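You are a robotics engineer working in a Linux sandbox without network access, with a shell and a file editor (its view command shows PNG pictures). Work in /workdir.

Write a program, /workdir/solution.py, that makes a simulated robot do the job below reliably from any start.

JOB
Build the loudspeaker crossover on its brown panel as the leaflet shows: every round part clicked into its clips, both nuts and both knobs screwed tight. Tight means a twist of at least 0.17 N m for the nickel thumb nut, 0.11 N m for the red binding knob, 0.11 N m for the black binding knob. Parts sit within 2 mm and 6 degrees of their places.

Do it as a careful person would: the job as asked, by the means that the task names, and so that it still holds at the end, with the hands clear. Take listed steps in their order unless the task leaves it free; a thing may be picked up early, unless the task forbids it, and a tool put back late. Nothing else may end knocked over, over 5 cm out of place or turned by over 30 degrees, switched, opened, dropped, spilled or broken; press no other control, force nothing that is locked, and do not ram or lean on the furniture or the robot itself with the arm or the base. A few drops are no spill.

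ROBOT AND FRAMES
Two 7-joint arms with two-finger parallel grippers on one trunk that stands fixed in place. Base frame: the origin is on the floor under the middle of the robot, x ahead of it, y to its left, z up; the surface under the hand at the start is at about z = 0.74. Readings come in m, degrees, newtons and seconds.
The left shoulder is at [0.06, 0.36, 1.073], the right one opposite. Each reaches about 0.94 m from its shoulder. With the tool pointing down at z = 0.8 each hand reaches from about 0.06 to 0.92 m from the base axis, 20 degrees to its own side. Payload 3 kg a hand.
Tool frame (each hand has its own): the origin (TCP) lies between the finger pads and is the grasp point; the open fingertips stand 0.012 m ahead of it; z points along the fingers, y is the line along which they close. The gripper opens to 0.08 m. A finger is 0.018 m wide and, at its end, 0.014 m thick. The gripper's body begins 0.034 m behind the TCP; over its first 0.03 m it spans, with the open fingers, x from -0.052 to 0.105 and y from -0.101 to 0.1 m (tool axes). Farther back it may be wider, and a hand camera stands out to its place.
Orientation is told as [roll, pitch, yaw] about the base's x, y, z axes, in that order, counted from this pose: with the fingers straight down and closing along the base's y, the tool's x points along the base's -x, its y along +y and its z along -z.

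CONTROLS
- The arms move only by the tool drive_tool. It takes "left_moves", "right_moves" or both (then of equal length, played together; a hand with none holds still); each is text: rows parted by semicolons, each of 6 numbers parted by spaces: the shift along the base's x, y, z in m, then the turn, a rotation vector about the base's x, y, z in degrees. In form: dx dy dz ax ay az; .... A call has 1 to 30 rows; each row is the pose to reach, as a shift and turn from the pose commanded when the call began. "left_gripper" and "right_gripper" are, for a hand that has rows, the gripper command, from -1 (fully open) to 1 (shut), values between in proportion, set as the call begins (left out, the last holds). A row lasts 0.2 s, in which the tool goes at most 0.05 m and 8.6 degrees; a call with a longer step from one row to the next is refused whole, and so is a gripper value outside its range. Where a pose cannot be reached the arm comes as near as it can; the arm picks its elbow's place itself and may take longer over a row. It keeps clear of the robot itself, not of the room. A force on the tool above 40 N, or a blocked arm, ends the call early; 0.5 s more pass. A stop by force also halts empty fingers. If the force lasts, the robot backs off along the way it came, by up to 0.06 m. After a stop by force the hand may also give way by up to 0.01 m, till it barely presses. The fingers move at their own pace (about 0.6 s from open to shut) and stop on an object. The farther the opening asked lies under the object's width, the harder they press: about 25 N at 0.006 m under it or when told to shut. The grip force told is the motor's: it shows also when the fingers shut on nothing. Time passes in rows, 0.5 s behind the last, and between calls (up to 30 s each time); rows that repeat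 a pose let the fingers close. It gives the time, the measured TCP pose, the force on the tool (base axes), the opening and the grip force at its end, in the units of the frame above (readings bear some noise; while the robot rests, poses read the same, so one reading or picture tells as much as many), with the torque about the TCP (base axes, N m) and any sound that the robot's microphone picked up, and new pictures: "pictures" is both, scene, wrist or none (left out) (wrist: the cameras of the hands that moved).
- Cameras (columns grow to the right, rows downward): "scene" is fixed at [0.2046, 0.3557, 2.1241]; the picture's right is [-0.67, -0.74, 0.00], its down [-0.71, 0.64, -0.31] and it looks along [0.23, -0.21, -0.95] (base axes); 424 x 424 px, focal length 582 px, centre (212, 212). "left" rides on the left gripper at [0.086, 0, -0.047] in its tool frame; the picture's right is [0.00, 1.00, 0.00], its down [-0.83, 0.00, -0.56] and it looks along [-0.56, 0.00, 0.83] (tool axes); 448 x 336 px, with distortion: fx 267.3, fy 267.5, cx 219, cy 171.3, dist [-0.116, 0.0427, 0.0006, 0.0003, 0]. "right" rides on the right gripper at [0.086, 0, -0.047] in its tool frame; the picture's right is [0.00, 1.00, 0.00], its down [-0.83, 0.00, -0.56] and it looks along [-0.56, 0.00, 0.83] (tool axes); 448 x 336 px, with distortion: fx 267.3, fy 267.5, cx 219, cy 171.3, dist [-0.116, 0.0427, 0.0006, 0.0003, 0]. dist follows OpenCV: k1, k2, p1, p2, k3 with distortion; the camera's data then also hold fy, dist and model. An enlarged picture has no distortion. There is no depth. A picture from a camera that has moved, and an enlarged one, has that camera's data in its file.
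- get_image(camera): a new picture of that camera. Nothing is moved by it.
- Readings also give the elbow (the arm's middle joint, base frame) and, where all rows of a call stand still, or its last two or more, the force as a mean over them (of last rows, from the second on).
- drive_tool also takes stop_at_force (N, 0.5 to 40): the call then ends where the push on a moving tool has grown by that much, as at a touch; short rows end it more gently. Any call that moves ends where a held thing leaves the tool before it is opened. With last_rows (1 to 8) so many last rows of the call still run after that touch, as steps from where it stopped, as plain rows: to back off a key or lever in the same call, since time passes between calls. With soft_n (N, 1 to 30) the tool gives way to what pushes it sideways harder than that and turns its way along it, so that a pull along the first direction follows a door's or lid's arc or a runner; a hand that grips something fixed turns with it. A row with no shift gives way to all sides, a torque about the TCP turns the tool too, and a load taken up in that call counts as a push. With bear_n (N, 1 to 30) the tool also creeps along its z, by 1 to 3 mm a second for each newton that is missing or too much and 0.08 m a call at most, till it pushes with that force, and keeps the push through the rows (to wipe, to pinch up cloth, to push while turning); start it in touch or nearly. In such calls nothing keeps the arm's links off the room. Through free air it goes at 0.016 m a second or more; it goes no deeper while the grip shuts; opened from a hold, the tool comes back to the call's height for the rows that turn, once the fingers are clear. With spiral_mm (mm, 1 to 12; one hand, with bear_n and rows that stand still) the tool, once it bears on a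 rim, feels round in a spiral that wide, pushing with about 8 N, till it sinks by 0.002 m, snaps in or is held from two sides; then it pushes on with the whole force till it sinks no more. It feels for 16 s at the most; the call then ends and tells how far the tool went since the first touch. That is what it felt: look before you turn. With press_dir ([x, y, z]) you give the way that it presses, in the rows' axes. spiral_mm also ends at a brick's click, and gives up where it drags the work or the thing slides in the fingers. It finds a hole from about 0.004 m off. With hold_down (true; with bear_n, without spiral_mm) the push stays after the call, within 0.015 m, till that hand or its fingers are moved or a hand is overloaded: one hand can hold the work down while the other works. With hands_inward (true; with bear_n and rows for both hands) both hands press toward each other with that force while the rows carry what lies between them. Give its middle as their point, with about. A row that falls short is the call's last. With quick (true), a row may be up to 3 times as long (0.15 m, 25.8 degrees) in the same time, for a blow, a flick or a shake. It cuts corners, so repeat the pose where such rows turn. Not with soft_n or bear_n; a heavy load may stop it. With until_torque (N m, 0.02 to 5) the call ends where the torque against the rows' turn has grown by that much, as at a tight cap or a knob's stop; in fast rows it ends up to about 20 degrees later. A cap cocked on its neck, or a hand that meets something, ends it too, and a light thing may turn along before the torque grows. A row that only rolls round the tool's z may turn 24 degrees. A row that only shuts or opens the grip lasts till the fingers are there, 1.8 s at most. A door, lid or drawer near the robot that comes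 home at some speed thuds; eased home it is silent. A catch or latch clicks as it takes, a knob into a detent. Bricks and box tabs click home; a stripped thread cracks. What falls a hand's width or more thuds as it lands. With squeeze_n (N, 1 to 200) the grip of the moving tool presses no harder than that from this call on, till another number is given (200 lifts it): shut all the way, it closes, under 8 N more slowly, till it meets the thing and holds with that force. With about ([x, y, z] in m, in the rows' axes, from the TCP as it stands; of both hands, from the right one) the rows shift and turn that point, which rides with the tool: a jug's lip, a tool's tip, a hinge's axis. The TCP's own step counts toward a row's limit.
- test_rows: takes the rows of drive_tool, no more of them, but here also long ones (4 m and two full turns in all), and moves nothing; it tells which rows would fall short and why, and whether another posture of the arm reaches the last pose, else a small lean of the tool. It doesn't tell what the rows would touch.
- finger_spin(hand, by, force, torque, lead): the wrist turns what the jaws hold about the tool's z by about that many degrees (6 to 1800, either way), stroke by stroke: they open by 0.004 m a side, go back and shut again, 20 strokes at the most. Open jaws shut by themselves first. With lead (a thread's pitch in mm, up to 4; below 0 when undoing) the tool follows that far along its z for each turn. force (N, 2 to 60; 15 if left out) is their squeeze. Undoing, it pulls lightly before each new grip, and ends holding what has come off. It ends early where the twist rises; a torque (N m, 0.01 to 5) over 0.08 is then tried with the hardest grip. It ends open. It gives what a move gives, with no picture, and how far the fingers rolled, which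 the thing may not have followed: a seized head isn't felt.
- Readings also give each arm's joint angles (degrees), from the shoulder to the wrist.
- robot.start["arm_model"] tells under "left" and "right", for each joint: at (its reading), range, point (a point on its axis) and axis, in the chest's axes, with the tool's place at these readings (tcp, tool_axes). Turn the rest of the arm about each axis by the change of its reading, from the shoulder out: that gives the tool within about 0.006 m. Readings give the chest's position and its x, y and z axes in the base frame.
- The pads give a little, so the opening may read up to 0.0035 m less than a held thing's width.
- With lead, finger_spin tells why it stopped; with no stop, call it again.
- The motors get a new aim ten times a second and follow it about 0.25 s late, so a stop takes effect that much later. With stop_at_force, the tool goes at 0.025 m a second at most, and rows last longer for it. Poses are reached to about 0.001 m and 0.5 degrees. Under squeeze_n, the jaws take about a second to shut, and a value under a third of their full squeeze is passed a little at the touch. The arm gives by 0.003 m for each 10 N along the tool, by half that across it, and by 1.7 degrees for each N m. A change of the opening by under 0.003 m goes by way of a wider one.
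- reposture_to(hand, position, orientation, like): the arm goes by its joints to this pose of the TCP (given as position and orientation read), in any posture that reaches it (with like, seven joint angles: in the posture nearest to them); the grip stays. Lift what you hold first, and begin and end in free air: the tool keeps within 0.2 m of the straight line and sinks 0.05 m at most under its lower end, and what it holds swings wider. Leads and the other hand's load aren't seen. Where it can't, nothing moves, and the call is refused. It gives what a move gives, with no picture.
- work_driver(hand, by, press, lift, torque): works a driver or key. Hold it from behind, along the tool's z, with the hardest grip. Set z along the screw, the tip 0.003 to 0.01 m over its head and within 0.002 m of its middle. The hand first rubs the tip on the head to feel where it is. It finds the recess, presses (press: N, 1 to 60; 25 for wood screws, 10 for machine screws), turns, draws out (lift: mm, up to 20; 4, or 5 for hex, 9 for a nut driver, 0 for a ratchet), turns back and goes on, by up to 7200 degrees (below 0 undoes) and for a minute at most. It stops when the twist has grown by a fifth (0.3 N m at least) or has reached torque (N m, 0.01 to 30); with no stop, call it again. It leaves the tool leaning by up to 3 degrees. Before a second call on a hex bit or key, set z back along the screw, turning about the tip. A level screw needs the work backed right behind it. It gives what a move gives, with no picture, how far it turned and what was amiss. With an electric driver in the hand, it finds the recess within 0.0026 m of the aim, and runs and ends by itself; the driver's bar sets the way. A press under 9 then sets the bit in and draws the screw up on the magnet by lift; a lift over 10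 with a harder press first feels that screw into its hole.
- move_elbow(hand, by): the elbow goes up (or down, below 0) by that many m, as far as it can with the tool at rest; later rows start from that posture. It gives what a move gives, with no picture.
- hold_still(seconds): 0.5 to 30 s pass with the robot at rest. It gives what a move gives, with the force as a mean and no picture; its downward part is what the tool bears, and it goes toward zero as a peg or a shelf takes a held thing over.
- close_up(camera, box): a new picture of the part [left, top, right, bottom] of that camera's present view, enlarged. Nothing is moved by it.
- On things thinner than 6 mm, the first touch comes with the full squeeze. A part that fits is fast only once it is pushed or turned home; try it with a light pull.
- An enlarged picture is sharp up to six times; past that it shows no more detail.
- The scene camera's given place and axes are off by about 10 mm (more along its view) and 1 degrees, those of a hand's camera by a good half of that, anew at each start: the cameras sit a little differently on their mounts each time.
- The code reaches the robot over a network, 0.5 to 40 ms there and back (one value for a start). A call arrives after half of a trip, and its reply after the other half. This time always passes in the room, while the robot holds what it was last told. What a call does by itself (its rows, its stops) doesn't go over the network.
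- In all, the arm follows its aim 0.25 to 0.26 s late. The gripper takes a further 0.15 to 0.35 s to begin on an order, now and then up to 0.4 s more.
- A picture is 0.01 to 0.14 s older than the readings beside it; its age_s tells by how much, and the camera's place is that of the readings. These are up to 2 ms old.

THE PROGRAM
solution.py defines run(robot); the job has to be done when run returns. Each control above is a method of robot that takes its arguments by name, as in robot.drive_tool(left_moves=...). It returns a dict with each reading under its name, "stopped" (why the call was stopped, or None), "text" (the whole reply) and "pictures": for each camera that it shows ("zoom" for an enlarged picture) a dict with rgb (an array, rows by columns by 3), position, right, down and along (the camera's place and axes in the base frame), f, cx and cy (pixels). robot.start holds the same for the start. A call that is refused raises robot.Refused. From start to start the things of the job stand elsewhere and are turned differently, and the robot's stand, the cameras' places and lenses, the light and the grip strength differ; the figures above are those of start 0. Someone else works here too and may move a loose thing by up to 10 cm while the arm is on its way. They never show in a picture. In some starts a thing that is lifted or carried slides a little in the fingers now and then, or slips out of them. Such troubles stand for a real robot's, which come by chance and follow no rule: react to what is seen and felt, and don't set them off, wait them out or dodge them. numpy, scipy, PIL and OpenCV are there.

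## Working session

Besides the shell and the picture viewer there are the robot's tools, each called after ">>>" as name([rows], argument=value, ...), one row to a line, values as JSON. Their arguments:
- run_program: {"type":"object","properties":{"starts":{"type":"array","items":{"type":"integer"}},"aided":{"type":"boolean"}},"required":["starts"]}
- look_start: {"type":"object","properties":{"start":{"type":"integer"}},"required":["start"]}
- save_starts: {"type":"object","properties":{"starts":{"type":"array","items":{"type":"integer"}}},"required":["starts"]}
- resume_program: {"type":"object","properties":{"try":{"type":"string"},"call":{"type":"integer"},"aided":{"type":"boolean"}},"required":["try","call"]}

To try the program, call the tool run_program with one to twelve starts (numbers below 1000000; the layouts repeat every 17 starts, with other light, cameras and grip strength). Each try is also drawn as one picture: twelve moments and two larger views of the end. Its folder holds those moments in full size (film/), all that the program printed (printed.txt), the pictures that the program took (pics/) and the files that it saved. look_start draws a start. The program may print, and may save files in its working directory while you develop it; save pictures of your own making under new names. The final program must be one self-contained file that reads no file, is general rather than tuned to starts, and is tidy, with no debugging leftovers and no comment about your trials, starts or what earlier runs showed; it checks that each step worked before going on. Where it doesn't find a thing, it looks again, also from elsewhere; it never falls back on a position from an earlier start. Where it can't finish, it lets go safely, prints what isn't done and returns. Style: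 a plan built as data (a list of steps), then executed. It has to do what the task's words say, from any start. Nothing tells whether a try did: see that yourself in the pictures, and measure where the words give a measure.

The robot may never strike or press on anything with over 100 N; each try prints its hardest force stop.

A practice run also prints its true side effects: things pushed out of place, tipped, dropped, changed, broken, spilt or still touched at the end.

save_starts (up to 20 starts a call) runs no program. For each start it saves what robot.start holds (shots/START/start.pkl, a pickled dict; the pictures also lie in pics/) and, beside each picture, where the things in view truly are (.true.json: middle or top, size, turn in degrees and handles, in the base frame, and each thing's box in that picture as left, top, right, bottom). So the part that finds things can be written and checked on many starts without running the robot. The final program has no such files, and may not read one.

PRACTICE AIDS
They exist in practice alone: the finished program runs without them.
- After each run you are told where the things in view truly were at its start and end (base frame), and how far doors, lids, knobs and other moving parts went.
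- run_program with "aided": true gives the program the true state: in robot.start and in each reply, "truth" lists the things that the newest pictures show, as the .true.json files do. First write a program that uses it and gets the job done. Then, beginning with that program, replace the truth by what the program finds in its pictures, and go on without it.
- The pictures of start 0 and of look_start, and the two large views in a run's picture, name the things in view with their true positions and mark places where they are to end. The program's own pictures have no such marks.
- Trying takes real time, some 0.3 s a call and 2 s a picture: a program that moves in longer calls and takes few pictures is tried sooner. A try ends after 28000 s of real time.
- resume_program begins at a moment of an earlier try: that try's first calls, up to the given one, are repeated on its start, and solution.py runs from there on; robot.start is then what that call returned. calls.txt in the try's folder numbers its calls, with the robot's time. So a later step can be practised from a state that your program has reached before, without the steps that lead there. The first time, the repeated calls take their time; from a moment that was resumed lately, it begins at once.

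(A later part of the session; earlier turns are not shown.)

View /workdir/runs/033_start117/film.png

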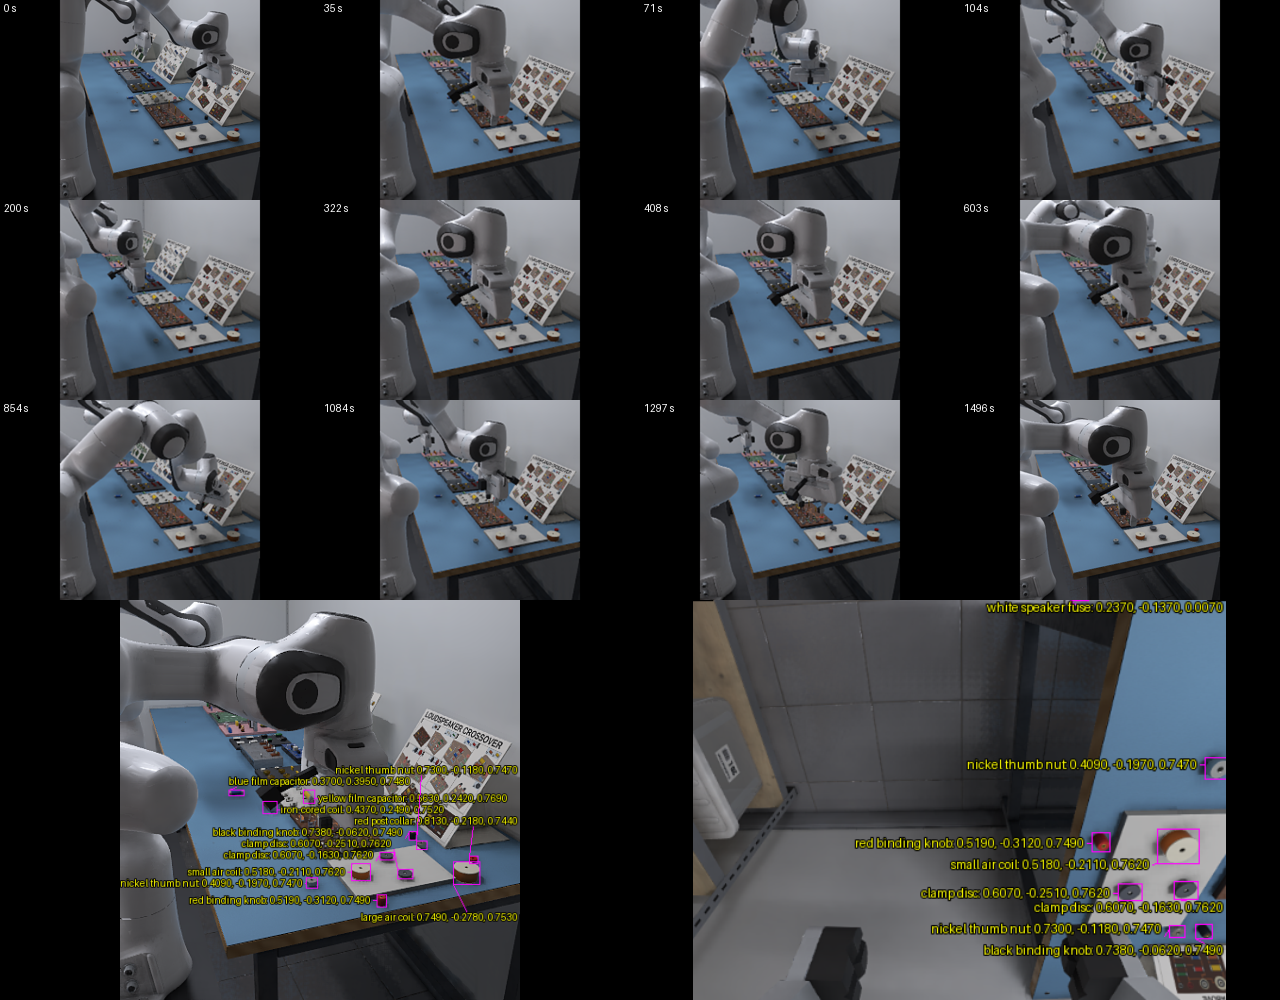

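```bash
cd /workdir; cat dev/raw.py; cat dev/p1.py | head -40; sed -n 250,262p runs/033_start112/calls.txt | cut -c1-420; sed -n 228,234p runs/033_start117/calls.txt | cut -c1-900
```

```text
import numpy as np
np.set_printoptions(suppress=True, linewidth=200, precision=1)
class R:
    def __init__(s, robot, side):
        s.r, s.side = robot, side; s.p0 = np.array(robot.start[side + '_position']); s.take(robot.start, 'start')
    def take(s, r, tag, show=True):
        k = s.side + '_'; s.reply = r; s.p = np.array(r[k + 'position']); s.f = np.array(r.get(k + 'mean force', r[k + 'wrist_force'])); s.w = r[k + 'grip_width']; s.heard = r.get('heard')
        t = [x for x in r.get('truth') or [] if s.name in x['name']] if hasattr(s, 'name') else []
        if show or s.heard: print(tag, (s.p - s.p0) * 1000, 'F', s.f, 'T', np.array(r[k + 'torque']) * 10, 'w', round(s.w * 1000, 1), s.heard or '', r.get('stopped') and 'STOP' or '', t and (t[0]['centre'], t[0]['yaw'], t[0]['tilt']) or '')
        return r
    def go(s, mm, tag='', show=True, rest=2, rot=(0, 0, 0), **o):
        row = ' '.join('%.5f' % v for v in [*(np.array(mm) / 1000), *rot])
        return s.take(s.r.drive_tool(**{s.side + '_moves': '; '.join([row] * (1 + rest))}, **o), tag or 'go', show)
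    def grip(s, mm, tag='', rest=0, **o):
        return s.go([0, 0, 0], tag or 'grip %s' % mm, rest=rest, **{s.side + '_gripper': float(np.clip(1 - mm / 40, -1, 1))}, **o)
    def wait(s, t): return s.take(s.r.hold_still(seconds=t), 'wait')
    def tug(s, limit, far=5):
        z = s.p[2]
        for i in range(40):
            s.go([0, 0, 0.7], ' up', show=i % 2 == 1)
            if s.f[2] < -limit or s.p[2] > z + far / 1000: break
    def press(s, limit):
        for i in range(30):
            s.go([0, 0, -1.5], ' down', show=False)
            if s.f[2] > limit: break
        s.take(dict(s.reply, heard=None), 'pressed')
def run(robot):
    r = R(robot, 'left')
    def null():
        for i in range(4):
            r.go(np.array([0.15, 0.15, 0.3]) * r.f, ' null', show=False)
        r.take(dict(r.reply, heard=None), 'nulled')
    null(); r.grip(30.8)
    for k in range(3):
        r.grip(0, squeeze_n=30); r.grip(30.8)
    r.grip(0, squeeze_n=30); r.press(14); r.go([0, 0, 4], 'ease'); r.grip(30.8)
    r.grip(0, squeeze_n=30); r.press(8); r.grip(30.8)
    r.go([0, 0, 1.5]); r.grip(0, squeeze_n=30); r.grip(0, squeeze_n=10); r.grip(0, squeeze_n=3); r.grip(30.8)
    r.go([0, 0, 22], 'rise'); r.grip(0, squeeze_n=30); r.go([0, 0, -4]); r.press(8); r.go([0, 0, 8], 'rise'); r.wait(2)
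250 182.0 s drive_tool
251 183.3 s drive_tool
252 184.4 s drive_tool
253 185.5 s drive_tool
254 186.5 s hold_still
255 186.5 s close_up
256 187.6 s drive_tool
257 189.0 s drive_tool
258 190.0 s hold_still
259 190.0 s close_up
260 190.1 s close_up
261 190.1 s close_up
262 190.1 s close_up
228 150.8 s hold_still
229 150.8 s close_up
230 151.9 s drive_tool
231 154.6 s drive_tool
232 155.6 s hold_still
233 155.6 s close_up
234 155.6 s close_up
```

```bash
cd /workdir; cat src/e_room.py; sed -n 1,334p src/d_table.py
```

```text
# ---------------------------------------------------------------- choosing poses for the hand

# Points on the hand in mm of the tool frame; a finger's y counts outward from its pad.
FINGER = MM * np.array(
    [(x, y, 12.5) for x in np.linspace(-9, 9, 5) for y in np.linspace(0, 14, 5)] +
    [(x, y, z) for x in (-9, 0, 9) for y, z in ((0, 3), (14, 3), (0, -6), (14, -6), (19, -10), (26, -16))])
BODY = MM * np.array(
    [(x, y, -34 if abs(y) < 80 else -41) for x in (-15, 15) for y in np.linspace(-101, 101, 17)] +
    [(x, y, -43 - max(x - 45, 0) / 4) for x in np.linspace(-52, 105, 14) for y in (-22, 0, 22)] +
    [(x, y, z) for x in (-24, 24) for y in np.linspace(-101, 101, 9) for z in (-62, -95)] +
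    [revolved(r, z, t) for r, z in ((50, -75), (60, -150), (60, -220)) for t in np.arange(12) * np.pi / 6])
FINGERTIP = 0.0125
TILTS = np.arange(-35, 56, 5.0)


def fingers(openings):
    one = FINGER + np.multiply.outer(openings, LEFT / 2)[..., None, :]
    return np.concatenate([one, one * [1, -1, 1]], -2)


class Room:
    """How high things stand on the table: known things as they are (exact), spread to the sides by a little (tight) and
    by more (loose), things that may be there (doubtful), and all of them together (highest)."""

    def __init__(self, table, heights):
        self.cells = table.cells
        self.exact, self.tight, self.loose = (cv2.dilate(np.float32(heights), disc(radius)) for radius in (0, 1, 3))
        self.doubtful = np.float32(table.doubt * (TABLE_Z + UNKNOWN_HEIGHT))
        sides = cv2.dilate(np.float32(table.slope), disc(9)) - 9 * table.STEP * LEAFLET_SLOPE
        self.highest = np.max([self.loose, cv2.dilate(self.doubtful, disc(3)), sides], 0)

    def sunk(self, heights, places, axes, points):
        """How deep points of the tool frame lie in these heights, at each of many poses."""
        spots = places[:, None] + points @ axes.swapaxes(1, 2)
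        return heights[self.cells(spots)] - spots[..., 2]

    def crowding(self, places, axes, openings):
        """A cost on poses at which the hand touches things or comes near them."""
        tips = places[:, None] + fingers(openings) @ axes.swapaxes(1, 2)
        at, z = self.cells(tips), tips[..., 2]
        exact = np.clip((self.exact[at] - z).max(1) / MM, 0, 10)
        tight, loose = np.clip((self.tight[at] - z) / MM + 1.4, 0, 4), np.clip((self.loose[at] - z) / MM, 0, 4)
        doubtful = self.doubtful[at] - z > 0.01
        body = np.maximum(self.sunk(self.highest, places, axes, BODY).max(1) / MM + 7, 0)
        near = 15 * tight.mean(1) + tight.max(1) + 1.5 * loose.mean(1)
        return 2 * exact + near + 12 * doubtful.mean(1) + body ** 2 / 2


@dataclass(eq=False)
class Pose:
    """A pose for a hand; spare is how far short of it the fingers would still find a hold."""
    arm: Arm
    place: np.ndarray
    axes: np.ndarray
    opening: float
    cost: float
    spare: float = 0.0

    def back(self, by):
        return self.place - by * self.axes[:, 2]


def tilted(axes, degrees):
    """Tool axes turned about the line along which the fingers close."""
    return axes @ Rotation.from_rotvec(np.multiply.outer(degrees, LEFT), degrees=True).as_matrix()


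def skew(kind, axes):
    """The tilt of the hand that makes a part lie or stand as on the panel, from the part's axis in the tool frame."""
    x, z = axes[..., 0], axes[..., 2]
    angle = np.degrees(np.arctan2(z, x) if kind.rod else np.arctan2(x, -z))
    return np.where(np.abs(axes[..., 1]) > 0.7, 0, angle if kind.sided else wrap(2 * angle) / 2)


def rest_cost(kind, off):
    """A cost on letting a part go that many degrees off its right attitude: it drops back, or stays on its side."""
    off = np.abs(wrap(off) if kind.sided else wrap(2 * off) / 2)
    return np.minimum((off / (10 if kind.sided else 7)) ** 2, 18 + ((off - 90) / 7) ** 2)


def lean_cost(axes):
    return (np.degrees(np.arccos(np.clip(-axes[..., 2, 2], -1, 1))) / 22) ** 2


def grips(part):
    """Ways to take a part: the tool's axes, the part's width between the pads, a shift along the tool's x, and how far
    before the middle of the part's waist the pads find their first hold."""
    kind, ways = part.kind, []
    level = unit(np.cross(part.axis, UP) + 1e-6 * LEFT)
    across = range(-16, 17, 4) if kind.rod else (-7, -4, -2, 0, 2, 4, 7)
    lines = [(turn(part.axis, angle) @ level, 2 * kind.radius, across) for angle in range(0, 360, 10)]
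    for sign, angle in itertools.product((-1, 1), np.radians([0, -10, 10, -20, 20, -30, 30]) if kind.rod else []):
        cos, sin = math.cos(angle), math.sin(angle)
        corner = abs(kind.length / 2 * abs(sin) - kind.radius * cos) / MM if angle else -3
        lines.append((sign * (cos * part.axis + sin * level), kind.length * cos + 2 * kind.radius * abs(sin),
                      [shift for shift in (-10, -7, -4, -2, 0, 2, 4, 7, 10) if abs(shift) + corner < 7.5]))
    for line, width, shifts in lines:
        if abs(line[2]) < 0.6:
            down = unit(line[2] * line - UP)
            upright = np.c_[np.cross(line, down), line, down]
            for tilt in [np.clip(-skew(kind, upright.T @ part.axis), TILTS[0], TILTS[-1]), *TILTS[1::2]]:
                axes = tilted(upright, tilt)
                for shift in np.array(shifts) * MM:
                    if abs(line @ part.axis) > 0.999:
                        lead = math.sqrt(kind.radius ** 2 - max(abs(shift) - 0.006, 0) ** 2)
                    else:
                        lead = np.ptp(kind.waist[:, 1]) / 2 * MM * (abs(axes[:, 2] @ part.axis) > 0.95)
                    ways.append((axes, width, shift, max(lead - 0.003, 0)))
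    return (np.array(column) for column in zip(*ways))


def best_grasp(room, arms, part, seats, step, bias):
    """The best pose in which to take a part, minding what comes after. Seats tells for each arm what it costs to fit
    the part; bias adds the caller's own costs."""
    kind = part.kind
    axes, widths, shifts, leads = grips(part)
    held = part.axis @ axes
    off = skew(kind, held)
    staged = 12 + (rest_cost(kind, off[:, None] - TILTS[1:-1]) + np.abs(TILTS[1:-1]) / 20).min(1)
    square = (np.abs(off) < SQUARE[step.action] - 2) & (np.abs(held[:, 1]) < 0.7)
    direct = np.where(square & (np.abs(shifts) < (0.005 if kind.rod else 0.0025)), 0.4 * np.abs(off), BARRED)
    diagonal = kind.rod & (widths > kind.length + 1e-6)
    awkward = lean_cost(axes) + (200 if kind.rod else 500) * np.abs(shifts) + 4 * diagonal
    options = []
    for bite in np.unique([*np.maximum(kind.bite - np.array([0, 0.7, 1.4, 2.5, 4, 5, 6.5]) * MM, MM), -MM, -4 * MM]):
        fit = np.flatnonzero(bite + leads > 0.0009)
        if not len(fit):
            continue
        turns, spare = axes[fit], bite + leads[fit] - 0.0005
        places = part.waist() + (bite - FINGERTIP) * turns[..., 2] - shifts[fit, None] * turns[..., 0]
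        closed = room.crowding(places, turns, widths[fit] + 0.003) + awkward[fit]
        closed += room.crowding(places - 0.02 * turns[..., 2], turns, widths[fit] + 0.012)
        closed += (1 + kind.sided) * (0.008 / bite if bite > 0 else 8 + 0.004 / spare)
        for play, tax in ((0.014, 0), (0.008, 1.5)):
            costs = closed + room.crowding(places, turns, widths[fit] + play) + tax
            for arm in arms:
                total = costs + arm.strain(places, turns) + np.minimum(direct + seats[arm], staged)[fit]
                total += bias(arm, places, turns)
                i = total.argmin()
                options.append(Pose(arm, places[i], turns[i], widths[fit][i] + play, total[i], spare[i]))
    return min(options, key=lambda pose: pose.cost)


def best_seat(room, arm, held, seat):
    """The best pose of the tool that brings a held part (given in the tool frame) to its seat."""
    kind = held.kind
    along = math.degrees(math.atan2(seat.axis[1], seat.axis[0]))
    yaws = [along, along + 180] if kind.rod else np.arange(-180, 180, 15)
    axes = tilted(np.array([attitude(yaw=yaw) for yaw in yaws]), skew(kind, held.axis))
    places, openings = seat.centre - axes @ held.centre, np.full(len(axes), 2 * kind.radius + 0.006)
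    costs = room.crowding(places + 0.003 * UP, axes, openings) + arm.strain(places, axes) + 0.6 * (1 + axes[:, 0, 0])
    i = (costs + 0.2 * np.linalg.norm(axes - arm.axes, axis=(1, 2))).argmin()
    return Pose(arm, places[i], axes[i], openings[i], costs[i])


def next_seat(arm, held, seat):
    """The pose of the tool that brings a held part to its seat with the least turn of the hand."""
    yaw = lean_and_yaw(arm.axes)[1]
    yaw += wrap(2 * (math.degrees(math.atan2(seat.axis[1], seat.axis[0])) - yaw)) / 2 * held.kind.rod
    axes = tilted(attitude(yaw=yaw), skew(held.kind, held.axis))
    return Pose(arm, seat.centre - axes @ held.centre, axes, 2 * held.kind.radius + 0.006, 0.0)


def best_rest(room, arms, arm, held, panel):
    """The best pose of the tool in which to set a held part down on the free table before the panel."""
    kind = held.kind
    off = skew(kind, held.axis)
    tilts = np.r_[np.clip(off, TILTS[0], TILTS[-1]), TILTS]
    axes = np.concatenate([tilted(attitude(yaw=yaw), tilts) for yaw in range(-180, 180, 30)])
    lying = axes @ held.axis
    wrong = np.tile(rest_cost(kind, off - tilts) * (abs(held.axis[1]) < 0.7), 12) + 4 * lying[:, 0] ** 2
    openings, options = np.full(len(axes), arm.width + 0.008), []
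    ring = 0.05 * np.array([revolved(r, 0, t) for r in (0, 0.4, 0.7, 1) for t in np.arange(16) * np.pi / 8])
    for ahead, left in np.mgrid[-130:-261:-30, -180:181:30].reshape(2, -1).T:
        spot = panel_to_base(panel, [ahead, left, -PANEL_SIZE[2]])
        taken = np.mean(room.highest[room.cells(spot + ring)] > TABLE_Z + 0.002)
        if taken < 0.3:
            places = spot + np.outer(reach_down(kind, lying), UP) - axes @ held.centre
            remote = sum(100 * max(0.05 - other.slack(spot, TOOL_DOWN), 0) for other in arms) - ahead / 100
            costs = room.crowding(places + 0.002 * UP, axes, openings) + arm.strain(places, axes)
            costs += wrong + 0.5 * lean_cost(axes) + 200 * taken + remote
            i = costs.argmin()
            options.append(Pose(arm, places[i], axes[i], openings[i], costs[i]))
    if not options:
        raise Trouble('there is no free place on the table')
    return min(options, key=lambda pose: pose.cost)


# ---------------------------------------------------------------- the table and what lies on it

def joined(tiles):
    """One view from enlarged pictures that a camera took from one place."""
    first, focal = tiles[0], 560.0
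    spans = np.array([(np.array([[0, 0], tile.size - 1]) - tile.centre) / tile.focal for tile in tiles]) * focal
    low, high = spans[:, 0].min(0), spans[:, 1].max(0)
    size = tuple((high - low).astype(int))
    total, cover = 0, 1e-6
    for tile in tiles:
        gain = focal / tile.focal
        warp = np.c_[np.diag(gain), -tile.centre * gain - low]
        fade = np.outer(*(np.minimum(np.arange(n), np.arange(n)[::-1]).clip(1, 30) - 1 for n in tile.size[::-1]))
        fade = cv2.warpAffine(np.float32(fade), warp, size)[..., None]
        total, cover = total + fade * cv2.warpAffine(tile.rgb, warp, size), cover + fade
    view = copy.copy(first)
    view.rgb, view.size = np.uint8(total / cover), np.array(size)
    view.focal, view.centre = np.array([focal, focal]), -low
    return view, cv2.erode(np.uint8(cover[..., 0] > 0.5), np.ones((9, 9)), borderValue=0) > 0


def reach_down(kind, axes):
    """How far under its middle a part's lowest point lies."""
    cos = axes[..., 2, None]
    return (kind.corners[:, 0] * np.sqrt(np.maximum(1 - cos ** 2, 0)) - kind.corners[:, 1] * cos).max(-1) * MM


def holder(kind, wall):
    """Points (mm) on the two clips or cradles of a part that lies along y; wall is their thickness beside it."""
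    side, end = kind.radius / MM + wall, kind.length / MM / 2
    ahead, left = np.meshgrid(np.linspace(-side, side, math.ceil(2 * side) + 1), np.linspace(end - 7, end + 2.5, 11))
    points = np.c_[ahead.ravel(), left.ravel(), np.zeros(ahead.size)]
    return np.vstack([points, points * [1, -1, 1]])


def disc(radius):
    return cv2.getStructuringElement(cv2.MORPH_ELLIPSE, (2 * radius + 1, 2 * radius + 1))


def grown(mask, radius):
    return cv2.dilate(np.uint8(mask), disc(radius)) > 0


class Table:
    """A map of the table, from views of it: what is bare, what is tray, and how high the rest may stand."""
    STEP, SHAPE = 2 * MM, (400, 620)

    def __init__(self, panel, sights):
        self.corner = panel[:2] - [0.36, 0.58]
        self.xy = self.corner + np.moveaxis(np.indices(self.SHAPE), 0, -1) * self.STEP
        tints = np.vstack([sight.colour[::8, ::8][sight.valid[::8, ::8]] for sight in sights], dtype=np.float32)
        counts, *_ = np.histogram2d(tints[:, 1], tints[:, 2], np.arange(-1.5, 1.5, 0.06))
        counts[22:28, 22:28] = 0
        peak = np.array(np.unravel_index(counts.argmax(), counts.shape)) * 0.06 - 1.47
        self.tint = np.median(tints[np.linalg.norm(tints[:, 1:] - peak, axis=1) < 0.1], 0)
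        self.bare, self.tray, self.seen = np.zeros((3, *self.SHAPE), bool)
        self.take(sights)
        self.top = cv2.fillConvexPoly(np.zeros(self.SHAPE, np.uint8), cv2.convexHull(cv2.findNonZero(
            np.uint8(~grown(~self.bare, 3)))), 1)
        self.top = grown(self.top, 3)
        self.tray &= self.top & ~self.bare
        self.floor = np.where(grown(~grown(self.tray, 10), 12), TABLE_Z, TRAY_Z)
        self.slope = self.leaflets(panel)
        self.cradles = self.find_cradles(panel)
        self.ground = self.doubt = None

    def take(self, sights):
        """Makes these the views in which parts are looked for."""
        self.sights, self.things = sights, []
        for sight in sights:
            off = sight.colour - self.tint
            bare = (np.linalg.norm(off[..., 1:], axis=2) < 0.11) & (np.abs(off[..., 0] + 0.15) < 0.65)
            bare = cv2.morphologyEx(np.uint8(bare), cv2.MORPH_OPEN, disc(3))
            plain = ~grown(np.linalg.norm(sight.edges, axis=2) > 0.4, 3) & (bare == 0)
            plain &= np.linalg.norm(sight.colour[..., 1:], axis=2) < 0.2
            count, patches = cv2.connectedComponents(cv2.morphologyEx(np.uint8(plain), cv2.MORPH_OPEN, disc(4)))
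            areas = np.bincount(self.laid(sight, np.uint16(patches), TRAY_Z).ravel(), minlength=count) * self.STEP ** 2
            tray = (patches > 0) & (areas[patches] > 0.0045)
            self.bare |= self.laid(sight, bare, TABLE_Z) > 0
            self.tray |= self.laid(sight, np.uint8(tray), TRAY_Z) > 0
            self.seen |= self.laid(sight, np.ones_like(bare), TABLE_Z) > 0
            self.things.append((bare == 0) & ~grown(tray, 4))

    def laid(self, sight, image, z):
        """An image of that view laid on the map at a height; zero where the view doesn't reach."""
        square = np.float32([[0, 0], [0, 1], [1, 1], [1, 0]]) * 20
        near = sight.view.on_plane(sight.view.sight(sight.view.size / 2), z)[0]
        square += np.float32((near[:2] - self.corner)[::-1] / self.STEP)
        pixels = sight.view.pixel(np.c_[self.corner + square[:, ::-1] * self.STEP, np.full(4, z)])
        warp = cv2.getPerspectiveTransform(square, np.float32(pixels))
        eye, along = sight.view.place, sight.view.axes[:, 2]
        ahead = (self.xy - eye[:2]) @ along[:2] > (eye[2] - z) * along[2]
        return ahead * cv2.warpPerspective(image * sight.valid, warp, self.SHAPE[::-1],
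                                           flags=cv2.INTER_NEAREST | cv2.WARP_INVERSE_MAP)

    def cells(self, points):
        at = np.rint((points[..., :2] - self.corner) / self.STEP).astype(int)
        return at[..., 0].clip(0, self.SHAPE[0] - 1), at[..., 1].clip(0, self.SHAPE[1] - 1)

    def leaflets(self, panel):
        """The height of what leans behind the work: it rises from where the bare table is last seen."""
        x = self.xy[..., 0]
        foot = np.where(grown(~grown(~self.bare, 1), 1), x, 0).max(0) + self.STEP
        hidden = (foot > panel[0] + 0.1) & (foot < np.where(self.seen, x, 0).max(0) - 0.008)
        foot = grey_closing(np.where(hidden, foot, x.max() + 0.01), 35)
        return np.where(x >= foot, TABLE_Z + np.minimum(0.004 + LEAFLET_SLOPE * (x - foot), LEAFLET_HEIGHT), 0)

    def find_cradles(self, panel):
        """The heights of the cradles on the tray to the left of the panel, once its outline is laid on the map."""
        walls = np.vstack([holder(kind, 3.5) + [*spot, 1.7 * kind.radius / MM + 0.5] for kind, spot in CRADLES])
        sketch = np.zeros((341, 341), np.float32)
        for margin, weight in ((8, -1), (0, 1)):
            ahead, left = np.array(TRAY_SIZE) // 2 + margin
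            sketch[170 - ahead:171 + ahead, 170 - left:171 + left] = weight
        sketch[tuple(np.int32(walls[:, :2].round() + 170).T)] = -6
        sketch, shown, best = cv2.GaussianBlur(sketch, (0, 0), 1.5), np.float32(self.tray) - self.bare, (-np.inf,)
        for yaw in range(-30, 31):
            warp = cv2.getRotationMatrix2D((170, 170), yaw, MM / self.STEP) - [[0, 0, 85], [0, 0, 85]]
            scores = cv2.filter2D(shown, -1, cv2.warpAffine(sketch, warp, (171, 171)), borderType=cv2.BORDER_CONSTANT)
            _, score, _, at = cv2.minMaxLoc(scores, np.uint8(self.xy[..., 1] > panel[1] + 0.1))
            best = max(best, (score, *self.xy[at[::-1]], TRAY_Z, math.radians(yaw)))
        log('tray', round(best[0]), np.round(np.array(best[1:3]) - panel[:2], 3), round(math.degrees(best[4])))  #DEV
        return self.raised(np.zeros(self.SHAPE), panel_to_base(np.array(best[1:]), walls))

    def raised(self, heights, points):
        heights = heights.copy()
        np.maximum.at(heights, self.cells(points), points[:, 2])
        return heights

    def on_panel(self, panel, margin=0):
        local = base_to_panel(panel, np.dstack([self.xy, np.zeros(self.SHAPE)]))
        return (np.abs(local[..., :2]) < np.array(PANEL_SIZE[:2]) / 2 + margin).all(-1)

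    def with_panel(self, panel):
        """The heights of the ground with the panel, its clips and its posts."""
        post = np.mgrid[-2:3, -2:3, :1].reshape(3, -1).T
        fittings = [holder(step.kind, 2.5) + [*step.spot, step.base + 2 * step.kind.radius / MM] if step.kind.rod else
                    post + [*step.spot, POST_HEIGHTS[step.spot]] for step in PLAN]
        return self.raised(np.where(self.on_panel(panel), np.maximum(self.ground, PANEL_Z), self.ground),
                           panel_to_base(panel, np.vstack(fittings)))

    def level(self, panel, parts):
        """Works out the ground's height, and where there may be something on it besides these parts and the panel."""
        other = np.zeros(self.SHAPE, bool)
        for sight in self.sights:
            shown = np.uint8(~grown(covered(sight.view, parts), 7))
            other |= (self.laid(sight, shown, TABLE_Z) > 0) & (self.laid(sight, shown, TRAY_Z) > 0)
        near_parts = grown(self.with_parts(np.zeros(self.SHAPE), parts) > 0, 10)
        known = self.bare | self.tray
        nearest = tuple(distance_transform_edt(~known, return_distances=False, return_indices=True))
        tray = (self.tray[nearest] | (grown(self.tray, 3) & ~known)) & ~self.on_panel(panel, 2)
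        self.ground = np.max([np.where(tray, TRAY_Z, TABLE_Z), self.slope, self.cradles], 0)
        rims = grown(self.bare, 4) & grown(self.tray, 4)
        self.doubt = ~(known | rims | (near_parts & ~other) | self.on_panel(panel, 6) | grown(self.cradles > 0, 6))

    def with_parts(self, heights, parts):
        return self.raised(heights, np.vstack([np.zeros((0, 3))] + [surface(part) for part in parts]))

    def sights_on(self, point, count=3):
        """The nearest views that show a point well."""
        def shows(sight):
            pixels = sight.view.pixel(point + 0.018 * np.array([[1, 0, 0], [-1, 0, 0], [0, 1, 0], [0, -1, 0]]))
            return sight.view.shows(pixels).all() and sight.valid[tuple(np.int32(pixels).T[::-1])].all()

        best = sorted(filter(shows, self.sights), key=lambda sight: np.linalg.norm(sight.view.place - point))
        return [sight.near(point, 0.065) for sight in best[:count]]

    def with_sights(self, parts):
        """Those of the parts that are in view, each with its nearest views."""
        for part in parts:
            sights = self.sights_on(part.centre)
            if sights:
                yield part, sights

    def leads(self, kind, allowed):
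        """Places where something stands that has a part's colour, the likeliest first."""
        mean, stray = COLOURS[kind.colour]
        alike = [1 / (1 + cv2.transform(((sight.colour - np.float32(mean)) / np.float32(stray)) ** 2,
                                        np.ones((1, 3))) ** 2 / 9) * things + np.float32(1e-6)
                 for sight, things in zip(self.sights, self.things)]
        top = 1.7 * kind.radius if kind.rod else kind.length
        score = 0
        for z in (TABLE_Z + top, TRAY_Z + top):
            maps = np.array([self.laid(sight, image, z) for sight, image in zip(self.sights, alike)])
            score = np.maximum(score, maps.sum(0) / np.maximum((maps > 0).sum(0), 1))
        score = cv2.GaussianBlur(np.float32(score * allowed), (0, 0), 0.4 * kind.radius / self.STEP)
        for _ in range(110):
            _, best, _, at = cv2.minMaxLoc(score)
            if best < 0.14:
                break
            yield self.xy[at[::-1]]
            cv2.circle(score, at, round(max(0.012, 0.35 * kind.length, 0.8 * kind.radius) / self.STEP), 0, -1)

    def resting(self, kind):
        """A penalty on poses that reach into the table, a tray or a leaflet, or hang in the air."""
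        def penalty(centres, axes):
            at = self.cells(centres)
            foot = centres[:, 2] - reach_down(kind, axes) - TABLE_Z
            sunk = centres[:, 2] - min(kind.radius, kind.length / 2) < self.floor[at] - 0.003
            odd = sunk | ~self.top[at] | (self.slope[at] > TABLE_Z + 0.01)
            steep = kind.rod * np.clip(np.abs(axes[:, 2]) - 0.35, 0, 0.5)
            return 30 * np.maximum(-foot - 0.001, 0) + 10 * np.maximum(foot - 0.028, 0) + 0.2 * odd + 0.4 * steep
        return penalty

    def search(self, kind, allowed, count):
        """The best finds of a kind of part among the allowed cells."""
        penalty, finds = self.resting(kind), []
        for spot in self.leads(kind, allowed):
            sights = self.sights_on(np.r_[spot, TRAY_Z])[:2]
            finds += guesses(kind, spot, sights, penalty) if sights else []
        for keep, shift, tilt, finest in ((80, 3.0, 15, 1.2), (20, 1.5, 6, 0.5)):
            finds = [refine(part, sights, shift, tilt, finest, penalty, count=100)
                     for part, sights in self.with_sights(best_apart(finds, keep))]
        finds = [(likeliest([part], sights, 0.5, penalty), len(sights))
                 for part, sights in self.with_sights(best_apart(finds, 2 * count + 5))]
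        return [replace(part, match=part.match - 0.12 * (views == 1)) for part, views in finds]

    def find_parts(self, panel, wanted, known, phantoms, expected=()):
        """Finds loose parts, as many of each kind as wanted tells: first those in plain sight round the panel,
        then also those half hidden, on the panel and far off.
        Phantoms are things that were mistaken for parts, or may be; expected are those that may still hold."""
        parts, finds = [], []

        def note(part, handicap):
            refuted = sum(ghost.kind is part.kind and np.linalg.norm(ghost.centre - part.centre) < 0.009
                          for ghost in phantoms)
            finds.append(replace(part, match=part.match - handicap - 0.12 * refuted))

        for part in expected:
            sights = self.sights_on(part.centre)
            note(refine(part, sights, 1.0, 3, 0.5, self.resting(part.kind)) if sights else part, -0.04)
        free = self.top & (self.slope < TABLE_Z + 0.012) & (self.with_parts(np.zeros(self.SHAPE), known) == 0)
        usual = ~self.on_panel(panel, 2) & (np.abs(self.xy[..., 1] - panel[1]) < 0.4)
        rounds = [([(usual, 0)], LIKELY), ([(usual, 0.03), (grown(~usual, 5), 0.08)], LEAST)]
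        for areas, least in rounds:
            for sight in self.sights:
                sight.hide(parts)
            for (area, handicap), (kind, count) in itertools.product(areas, wanted.items()):
                missing = count - sum(part.kind is kind for part in parts)
                for part in self.search(kind, free & area, missing) if missing > 0 else []:
                    note(part, handicap)
            for part in sorted(finds, key=lambda part: -part.match):
                if part.match > least and sum(other.kind is part.kind for other in parts) < wanted[part.kind]:
                    parts += [] if any(overlap(part, other) for other in parts + known) else [part]
            free &= self.with_parts(np.zeros(self.SHAPE), parts) == 0
        return parts


def best_apart(finds, count):
    """The best finds, leaving out those that repeat a better one."""
    kept = []
    for part in sorted(finds, key=lambda part: -part.match):
        if not any(np.linalg.norm(part.centre - other.centre) < 0.003 and abs(part.axis @ other.axis) > 0.97
                   for other in kept):
            kept.append(part)
    return kept[:count]


def inside(part, points):
    along = (points - part.centre) @ part.axis
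    out = np.linalg.norm(points - part.centre - along[:, None] * part.axis, axis=1)
    return (np.abs(along) < part.kind.length / 2) & (out < part.kind.radius)


def overlap(part, other):
    return any(inside(b, a.centre + 0.7 * (surface(a, 4.0) - a.centre)).mean() > 0.15
               for a, b in ((part, other), (other, part)))


def guesses(kind, spot, sights, penalty, scatter=5.0, count=500):
    """The likeliest poses of a part near a spot: one lying, one at any lean and, unless it is a rod, one standing."""
    chance, finds = np.random.default_rng(1), []
    for spread in [(1, 1, 0), (1, 1, 0.25)] if kind.rod else [(1, 1, 0), (1, 1, 1.5), (0, 0, 1)]:
        axes = chance.normal(size=(count, 3)) * spread
        axes /= np.linalg.norm(axes, axis=1, keepdims=True)
        foot = chance.choice([TABLE_Z, TRAY_Z, TRAY_Z + (0.004 if kind.rod else 0.008)], count, p=[0.5, 0.35, 0.15])
        centres = np.c_[spot + chance.normal(size=(count, 2)) * scatter * MM, foot + reach_down(kind, axes)]
        scores = likeness(kind, centres, axes, sights, 2.0) - penalty(centres, axes)
        finds.append(Part(kind, centres[scores.argmax()], axes[scores.argmax()], scores.max()))
    return finds


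def likeliest(parts, sights, finest, penalty):
    """The best of some poses of a part. One with a top and a foot is also tried the other way up."""
    best = max(parts, key=lambda part: part.match)
    if not best.kind.sided:
        return best
    parts = best_apart([part for part in parts if part.match > best.match - 0.12], 3)
    parts += [refine(Part(part.kind, 2 * part.waist() - part.centre, -part.axis), sights, 1.5, 8, finest, penalty)
              for part in parts]
    return max(parts, key=lambda part: part.match + 0.25 * np.mean([end_pattern(part, sight) for sight in sights]))


def close_fit(part, sights, penalty):
    """The pose of a part as close views show it, searched more widely where it isn't plainly as expected. Its match is
    that of the view which agrees least."""
    tries = [refine(part, sights, 1.5, 4)]
    if tries[0].match < SURE + 0.15 * part.kind.sided:
        wide = [part] + guesses(part.kind, part.centre[:2], sights, penalty, 8.0, 1500)
        tries += [refine(refine(guess, sights, 4, 15, 1.0, penalty), sights, 1.5, 5) for guess in wide]
    best = max(tries, key=lambda part: part.match)
    if best.match < SURE + 0.15 * part.kind.sided and not part.kind.rod:
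        turned = [replace(best, axis=unit(revolved(1, rise, k * np.pi / 5))) for rise in (-1, 0, 1) for k in range(10)]
        turned = best_apart([refine(guess, sights, 3, 15, 0.6, penalty, count=100) for guess in turned], 4)
        tries += [refine(guess, sights, 1.5, 5) for guess in turned]
    found = likeliest(tries, sights, 0.25, None)
    return replace(found, match=min(likeness(found.kind, found.centre[None], found.axis[None], [sight], 0.5)[0]
                                    for sight in sights))


def follow_panel(views, panel, mount, covers, yaws):
    """The panel's place as views from one point show its print, and the number of points of the print that agree.
    Covers are the parts that may hide some of it, yaws the turns from its last place that are tried."""
    points = panel_to_base(panel, LINE_POINTS)
    rays = views[0].place - points
    ways = (points[:, None] + (rays / rays[:, 2:])[:, None] * np.arange(0.5, 90, 2)[:, None] * MM).reshape(-1, 3)
    hidden = np.zeros(len(points), bool)
    for part in covers:
        hidden |= inside(part, ways).reshape(len(points), -1).any(1)

    def fit(start, bonus):
        state = prior = np.r_[start, mount]
        slack = np.r_[0.002, 0.002, 0.0004, 0.003, 1e-7 * np.ones(6)]
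        for width in (2.5, 1.5, 1):
            lines = [find_lines(view, state[:4], width) for view in views]
            lines = [(which[~hidden[which]], sight[~hidden[which]]) for which, sight in lines]
            state, misses = fit_lines(views, lines, prior, slack, state, 0.2 * width)
        return np.r_[state[:2], panel[2], state[3]], bonus * (misses < 0.3).sum()

    turned = [panel + [0, 0, 0, math.radians(yaw)] for yaw in yaws]
    fits = [fit(panel, 1.1)] + [fit(start + line_shift(views, start, 14), 1.0) for start in turned]
    return max(fits, key=lambda fit: fit[1])
```

```bash
cd /workdir; cp solution.py /tmp/sol_033.py; cat > dev/p3.py <<'E'
import time, cv2
def fuse(r):
    t = [x for x in r.get('truth') or [] if 'fuse' in x['name']]
    return t and (t[0]['centre'], t[0]['yaw'], t[0]['tilt'])
def run(robot):
    by = np.array([0.097, -0.0275, 0.013, -0.8741, -0.1965, 0.5358])
    r = robot.drive_tool(left_moves='; '.join(' '.join('%.5f' % v for v in by * k / 4) for k in range(1, 5)))
    print(r['time_s'], r['left_position'], r['left_grip_width'], r.get('heard'), r['stopped'])
    ims = []
    for k in range(14):
        r = robot.get_image(camera='left'); ims.append(r['pictures']['left']['rgb'])
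        print(r['time_s'], r['pictures']['left'].get('age_s'), fuse(r), r.get('heard'))
        time.sleep(0.03)
    cv2.imwrite('roll.jpg', np.vstack([np.hstack(ims[0:3]), np.hstack(ims[3:6])])[..., ::-1])
E
cat dev/raw.py dev/p3.py > solution.py
```

```text
(no output)
```

>>> resume_program(try="033_start112", call=256, aided=true)

```text
start 112: the program crashed; ended at 189 s after 2 calls; force stops 0; side effects: xo fuse on the floor; picture: runs/034_start112/film.png
truly, at the start (base frame, m): large air coil middle [0.725, -0.25, 0.762], turned 110.0 degrees; clamp disc middle [0.607, -0.213, 0.762], turned -90.0 degrees; small air coil middle [0.692, -0.137, 0.75], turned 37.0 degrees; clamp disc middle [0.607, -0.301, 0.762], turned -90.0 degrees; red post collar middle [0.435, -0.131, 0.744], turned 152.0 degrees; black post collar middle [0.568, -0.363, 0.744], turned 166.0 degrees; green power resistor middle [0.75, 0.305, 0.747], turned -160.0 degrees; blue film capacitor middle [0.736, -0.039, 0.748], turned -34.0 degrees; white speaker fuse middle [0.534, 0.232, 0.759], turned -156.0 degrees; yellow film capacitor middle [0.418, 0.21, 0.753], turned -165.0 degrees; red tweeter capacitor middle [0.412, 0.362, 0.75], turned 45.0 degrees; green power resistor middle [0.694, 0.189, 0.759], turned -55.0 degrees; iron-cored coil middle [0.725, 0.108, 0.752], turned -88.0 degrees; nickel thumb nut middle [0.414, -0.004, 0.747], turned -79.0 degrees; nickel thumb nut middle [0.504, -0.356, 0.747], turned -91.0 degrees; red binding knob middle [0.418, -0.267, 0.749], turned -14.0 degrees
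truly, at the end (base frame, m): large air coil middle [0.725, -0.25, 0.762], turned 110.0 degrees; clamp disc middle [0.607, -0.213, 0.762], turned -90.0 degrees; small air coil middle [0.692, -0.137, 0.75], turned 37.0 degrees; clamp disc middle [0.607, -0.301, 0.762], turned -90.0 degrees; red post collar middle [0.435, -0.131, 0.744], turned 152.0 degrees; black post collar middle [0.568, -0.363, 0.744], turned 166.0 degrees; blue film capacitor middle [0.736, -0.039, 0.748], turned -34.0 degrees; white speaker fuse middle [0.287, -0.092, 0.747], turned 89.0 degrees; yellow film capacitor middle [0.418, 0.21, 0.753], turned -165.0 degrees; red tweeter capacitor middle [0.412, 0.362, 0.75], turned 45.0 degrees; iron-cored coil middle [0.725, 0.108, 0.752], turned -88.0 degrees; nickel thumb nut middle [0.414, -0.004, 0.747], turned -79.0 degrees; nickel thumb nut middle [0.504, -0.356, 0.747], turned -91.0 degrees; red binding knob middle [0.418, -0.267, 0.749], turned -14.0 degrees; black binding knob middle [0.434, -0.181, 0.749], turned 155.0 degrees; crossover panel middle [0.56, -0.01, 0.767], turned -90.0 degrees
189.0 [0.4969, -0.0969, 0.8144] 0.0 None None
Traceback (most recent call last):
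  File "solution.py", line 38, in run
    print(r['time_s'], r['pictures']['left'].get('age_s'), fuse(r), r.get('heard'))
          ~^^^^^^^^^^
KeyError: 'time_s'
```

```bash
cd /workdir; sed -n 40,110p runs/033_start112/log.txt | cut -c1-230; grep -n "stopped in" runs/033_start112/moves.txt | cut -c1-330 | head
```

```text
575/482 TROUBLE the white speaker fuse is not where it was seen 
576/497 grasp right cost 31.0 [ 0.7791 -0.2036  0.7657] [  2. -10.   0.] -4.0 held [-10.   -0.   13.5]
583/506 look white speaker fuse 0.46 moved [-6.7  7.  -1.5] [-0.14 -0.98  0.12] 
603/516 search white speaker fuse [ 0.7913 -0.2039  0.7541] (array([ 0.787 , -0.0389,  0.7539]), array([ 0.2822, -0.9591, -0.0237]), np.float64(0.5004444718360901))
603/516 TROUBLE the white speaker fuse is not where it was seen 
717/590 tray 8213 [0.036 0.246] 0
717/590 found 17 of 17 [('white spe', np.float64(0.52))]
717/590 grasp left cost 22.9 [0.4842 0.3125 0.7688] [ 1. 30. -0.] -2.0 held [-16.    0.    9.5]
724/628 look white speaker fuse 0.56 moved [ 4.9  0.5 -1.9] [-1.    0.01 -0.04] 
724/628 grasp left cost 35.2 [0.4983 0.3175 0.7668] [20. -0.  0.] -90.0 held [-10.    0.   13.5]
731/635 look white speaker fuse 0.53 moved [ 0.5 -0.2  2.2] [ 0.98 -0.04 -0.18] 
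750/645 search white speaker fuse [0.4983 0.3128 0.7507] []
750/645 TROUBLE the white speaker fuse is not where it was seen 
835/706 unwind [-83.6 -13.5  88.3 136.5  19.1  45.5  -8.9] [ 20.1   3.2  -1.9 132.4   0.1  44.2  18.1] [ 0.5507 -0.1997  0.9603]
866/723 tray 8439 [0.036 0.246] 0
866/723 found 16 of 17 []
925/791 unwind [-147.9   71.3  125.4  160.2  -50.9   83.    15.7] [ 12.6   3.2   5.6 132.6  -0.6  44.1  18.7] [0.5498 0.1994 0.96  ]
980/818 tray 8465 [0.036 0.246] 0
980/818 found 17 of 17 [('white spe', 0.55)]
980/818 grasp left cost 6.1 [0.4875 0.5034 0.7842] [-37.  22.   0.] 48.0 held [ 0.  -0.   5.5]
987/856 look white speaker fuse 0.29 moved [  7.7  16.8 -16.9] [-0.86  0.02  0.52] 
1007/868 search white speaker fuse [0.4856 0.5002 0.7802] []
1007/868 TROUBLE the white speaker fuse is not where it was seen 
1048/908 unwind [-106.2  -12.7  132.6  124.5   12.8   47.7 -161.6] [ 13.2   3.2   4.9 132.5  -0.2  44.3  18. ] [0.5498 0.2    0.9602]
1070/928 unwind [-148.8   69.2  125.7  159.3  -50.3   82.    14.4] [ 17.3   3.1   0.8 132.5   0.2  44.3  17.9] [ 0.5497 -0.2     0.9598]
1109/952 unwind [-104.5  -14.6  132.   123.4   14.3   47.4 -161.4] [ 12.4   3.3   5.8 132.4  -0.6  44.5  18.6] [ 0.5498 -0.1999  0.9596]
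1128/962 tray 8733 [0.034 0.246] 0
1128/962 found 16 of 17 []
1241/1050 tray 8249 [0.036 0.246] 0
1241/1050 found 17 of 17 [('white spe', 0.53)]
1241/1050 grasp left cost 6.1 [0.7888 0.5058 0.7683] [19.  6. -0.] -73.0 held [-4.  0.  7.]
1242/1082    stop: stopped in row 8 (left hand): the force on the tool passed its limit at 40 N (the readings are from after the stop); the commanded pose is now the mea
1242/1082 TROUBLE the left arm was stopped on its way 
1243/1083 grasp left cost 11.0 [0.7886 0.501  0.7692] [21. -4.  0.] 105.0 held [-0.  -0.   9.5]
1249/1093    stop: stopped in row 2 (left hand): the force on the tool changed by as much as was asked; the commanded pose now lies on the row's line, as far along as th
1249/1093 TROUBLE the left arm was stopped on its way 
1308/1130 unwind [-148.8   70.5  125.8  160.   -50.3   82.6   15. ] [ 14.4   3.2   3.7 132.6  -0.3  44.1  18.2] [ 0.5499 -0.1997  0.9602]
1363/1156 tray 8437 [0.036 0.246] 0
1363/1156 found 17 of 17 [('white spe', 0.53)]
1363/1156 grasp left cost 21.9 [0.7872 0.5005 0.7658] [ 13. -13.   0.] -12.0 held [ 0.  -0.   9.5]
1366/1193 unwind [-44.3 -44.1  16.6 163.9  13.7  59.9 -39.4] [ 16.2   3.2   1.8 132.5  -0.1  44.3  18.2] [0.55   0.2001 0.96  ]
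1372/1198 look white speaker fuse 0.55 moved [11.8  2.4 -2. ] [ 0.01  1.   -0.02] 
1372/1198 grasp left cost 31.1 [0.794  0.5025 0.7598] [ 10. -28.   0.] -161.0 held [4. 0. 8.]
1379/1205 look white speaker fuse 0.42 moved [-1.2 -2.2 -5.5] [0.01 1.   0.03] 
1399/1217 search white speaker fuse [0.8011 0.505  0.7548] []
1399/1217 TROUBLE the white speaker fuse is not where it was seen 
1513/1286 tray 8370 [0.036 0.246] 0
1513/1286 found 17 of 17 [('white spe', np.float64(0.51))]
1513/1286 grasp left cost 46.5 [0.497  0.3079 0.7639] [-20.  -3.   0.] -91.0 held [10.  -0.  13.5]
1516/1326 unwind [-148.6   69.4  125.6  159.9  -50.5   81.8   15.4] [  8.6   3.2   9.5 132.4  -0.8  44.4  18.4] [0.5504 0.2004 0.9601]
1522/1331 look white speaker fuse 0.46 moved [-16.5 -14.9   1.1] [-0.04  0.99 -0.1 ] 
1541/1341 search white speaker fuse [0.4979 0.3127 0.7478] []
1541/1341 TROUBLE the white speaker fuse is not where it was seen 
1582/1386 unwind [ -98.   -14.5  124.3  125.2   16.1   47.5 -163.9] [ 11.3   3.2   6.7 132.5  -0.2  44.3  18. ] [0.5501 0.2006 0.96  ]
1604/1404 unwind [-149.1   69.3  126.1  160.1  -49.9   81.6   14.9] [ 18.3   3.4  -0.2 132.2   0.   44.7  17.9] [ 0.5504 -0.2002  0.9599]
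1643/1429 unwind [-106.4  -14.2  134.   123.    13.6   47.9 -160.6] [ 12.9   3.3   5.2 132.3  -0.5  44.5  18.4] [ 0.55   -0.1998  0.9598]
1662/1438 tray 8730 [0.034 0.246] 0
1662/1438 found 16 of 17 []
1775/1529 tray 8344 [0.036 0.246] 0
1775/1529 found 17 of 17 [('white spe', 0.52)]
1775/1529 grasp right cost 2606.9 [ 0.8697 -0.0634  0.7757] [  3. -52.   0.] 161.0 held [-0.   0.   9.5]
1775/1529 TROUBLE the white speaker fuse is out of reach 
1776/1560 grasp right cost 2606.9 [ 0.8697 -0.0634  0.7757] [  3. -52.   0.] 161.0 held [-0.   0.   9.5]
1776/1560 TROUBLE the white speaker fuse is out of reach 
1785/1571 unwind [-86.9  20.4 130.  151.4 -22.4  44.1  61.2] [ 17.    3.3   1.1 132.3  -0.1  44.6  18.3] [0.5503 0.2    0.9603]
1837/1605 unwind [-149.2   70.1  125.7  160.1  -50.5   82.    14.3] [ 17.6   3.1   0.4 132.5  -0.2  44.2  18.3] [ 0.5502 -0.2004  0.9602]
1892/1630 tray 8474 [0.036 0.246] 0
1892/1630 found 17 of 17 [('white spe', 0.56)]
1892/1630 grasp right cost 2606.1 [ 0.8697 -0.0634  0.7757] [  3. -52.   0.] 161.0 held [-0.   0.   9.5]
1892/1630 TROUBLE the white speaker fuse is out of reach 
1893/1661 grasp right cost 2606.1 [ 0.8697 -0.0634  0.7757] [  3. -52.   0.] 161.0 held [-0.   0.   9.5]
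54:239 170.2 l 7 [-0.      0.0009 -0.008   0.      0.      0.    ] {'stop_at_force': 2.5} -> [0.4008, -0.0593, 0.7632] [-0.1, 29.3, -90.3] [0.4, 0.8, 0.7] 0.02 0.0119 26.3 [38.9, 42.1, 17.9, 105.9, -32.0, 63.4, -13.2] [0.2561, 0.1738, 1.2556] stopped in row 7 (left hand): the force on the tool changed by as much []
67:263 191.2 l 5 [0.   0.   0.02 0.   0.   0.  ] {'stop_at_force': 6} -> [0.4965, -0.0968, 0.8149] [-0.1, -1.0, -90.1] [-0.2, 0.1, 0.1] 0.0 0.0 21.4 [22.7, 38.4, 24.4, 108.1, -23.3, 37.8, -29.3] [0.28, 0.2326, 1.2744] stopped in row 1 (left hand): the held thing left the tool; the comman []
292:1242 1082.2 l 8 [  0.1911   0.3812  -0.1329  17.9461 -13.0593 105.6376] {'quick': True, 'left_gripper': 0.30000000000000004} -> [0.7496, 0.4693, 0.8303] [-1.1, 18.7, -73.7] [-0.1, -1.5, 0.6] 0.02 0.0278 0.1 [-34.8, 55.6, 40.9, 82.2, -56.2, 69.1, -50.4] [0.3318, 0.4835, 1.1992] stopped in row 8 (left hand): the force on the t
297:1249 1092.8 l 2 [ 0.0443  0.0187 -0.0173 -0.0004 -0.1971 -0.0379] {'stop_at_force': 8, 'left_gripper': 0.30000000000000004} -> [0.7649, 0.4792, 0.8132] [-10.0, -19.3, 106.7] [0.0, 0.6, -0.8] -0.03 0.0278 0.0 [7.8, 47.8, -17.1, 91.4, -13.9, 37.3, 112.5] [0.3473, 0.3438, 1.2288] stopped in row 2 (left hand): the force on the t
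533:2282 1999.7 l 5 [ 0.0006  0.0017 -0.0085  0.      0.      0.    ] {'stop_at_force': 5} -> [0.7917, 0.4979, 0.7732] [7.2, -10.6, 6.8] [-0.9, 0.3, 1.2] 0.01 0.0599 0.1 [-32.6, 59.1, 28.6, 81.9, -48.8, 40.1, 25.8] [0.3409, 0.4905, 1.1728] stopped in row 5 (left hand): the force on the tool changed by as much []
```

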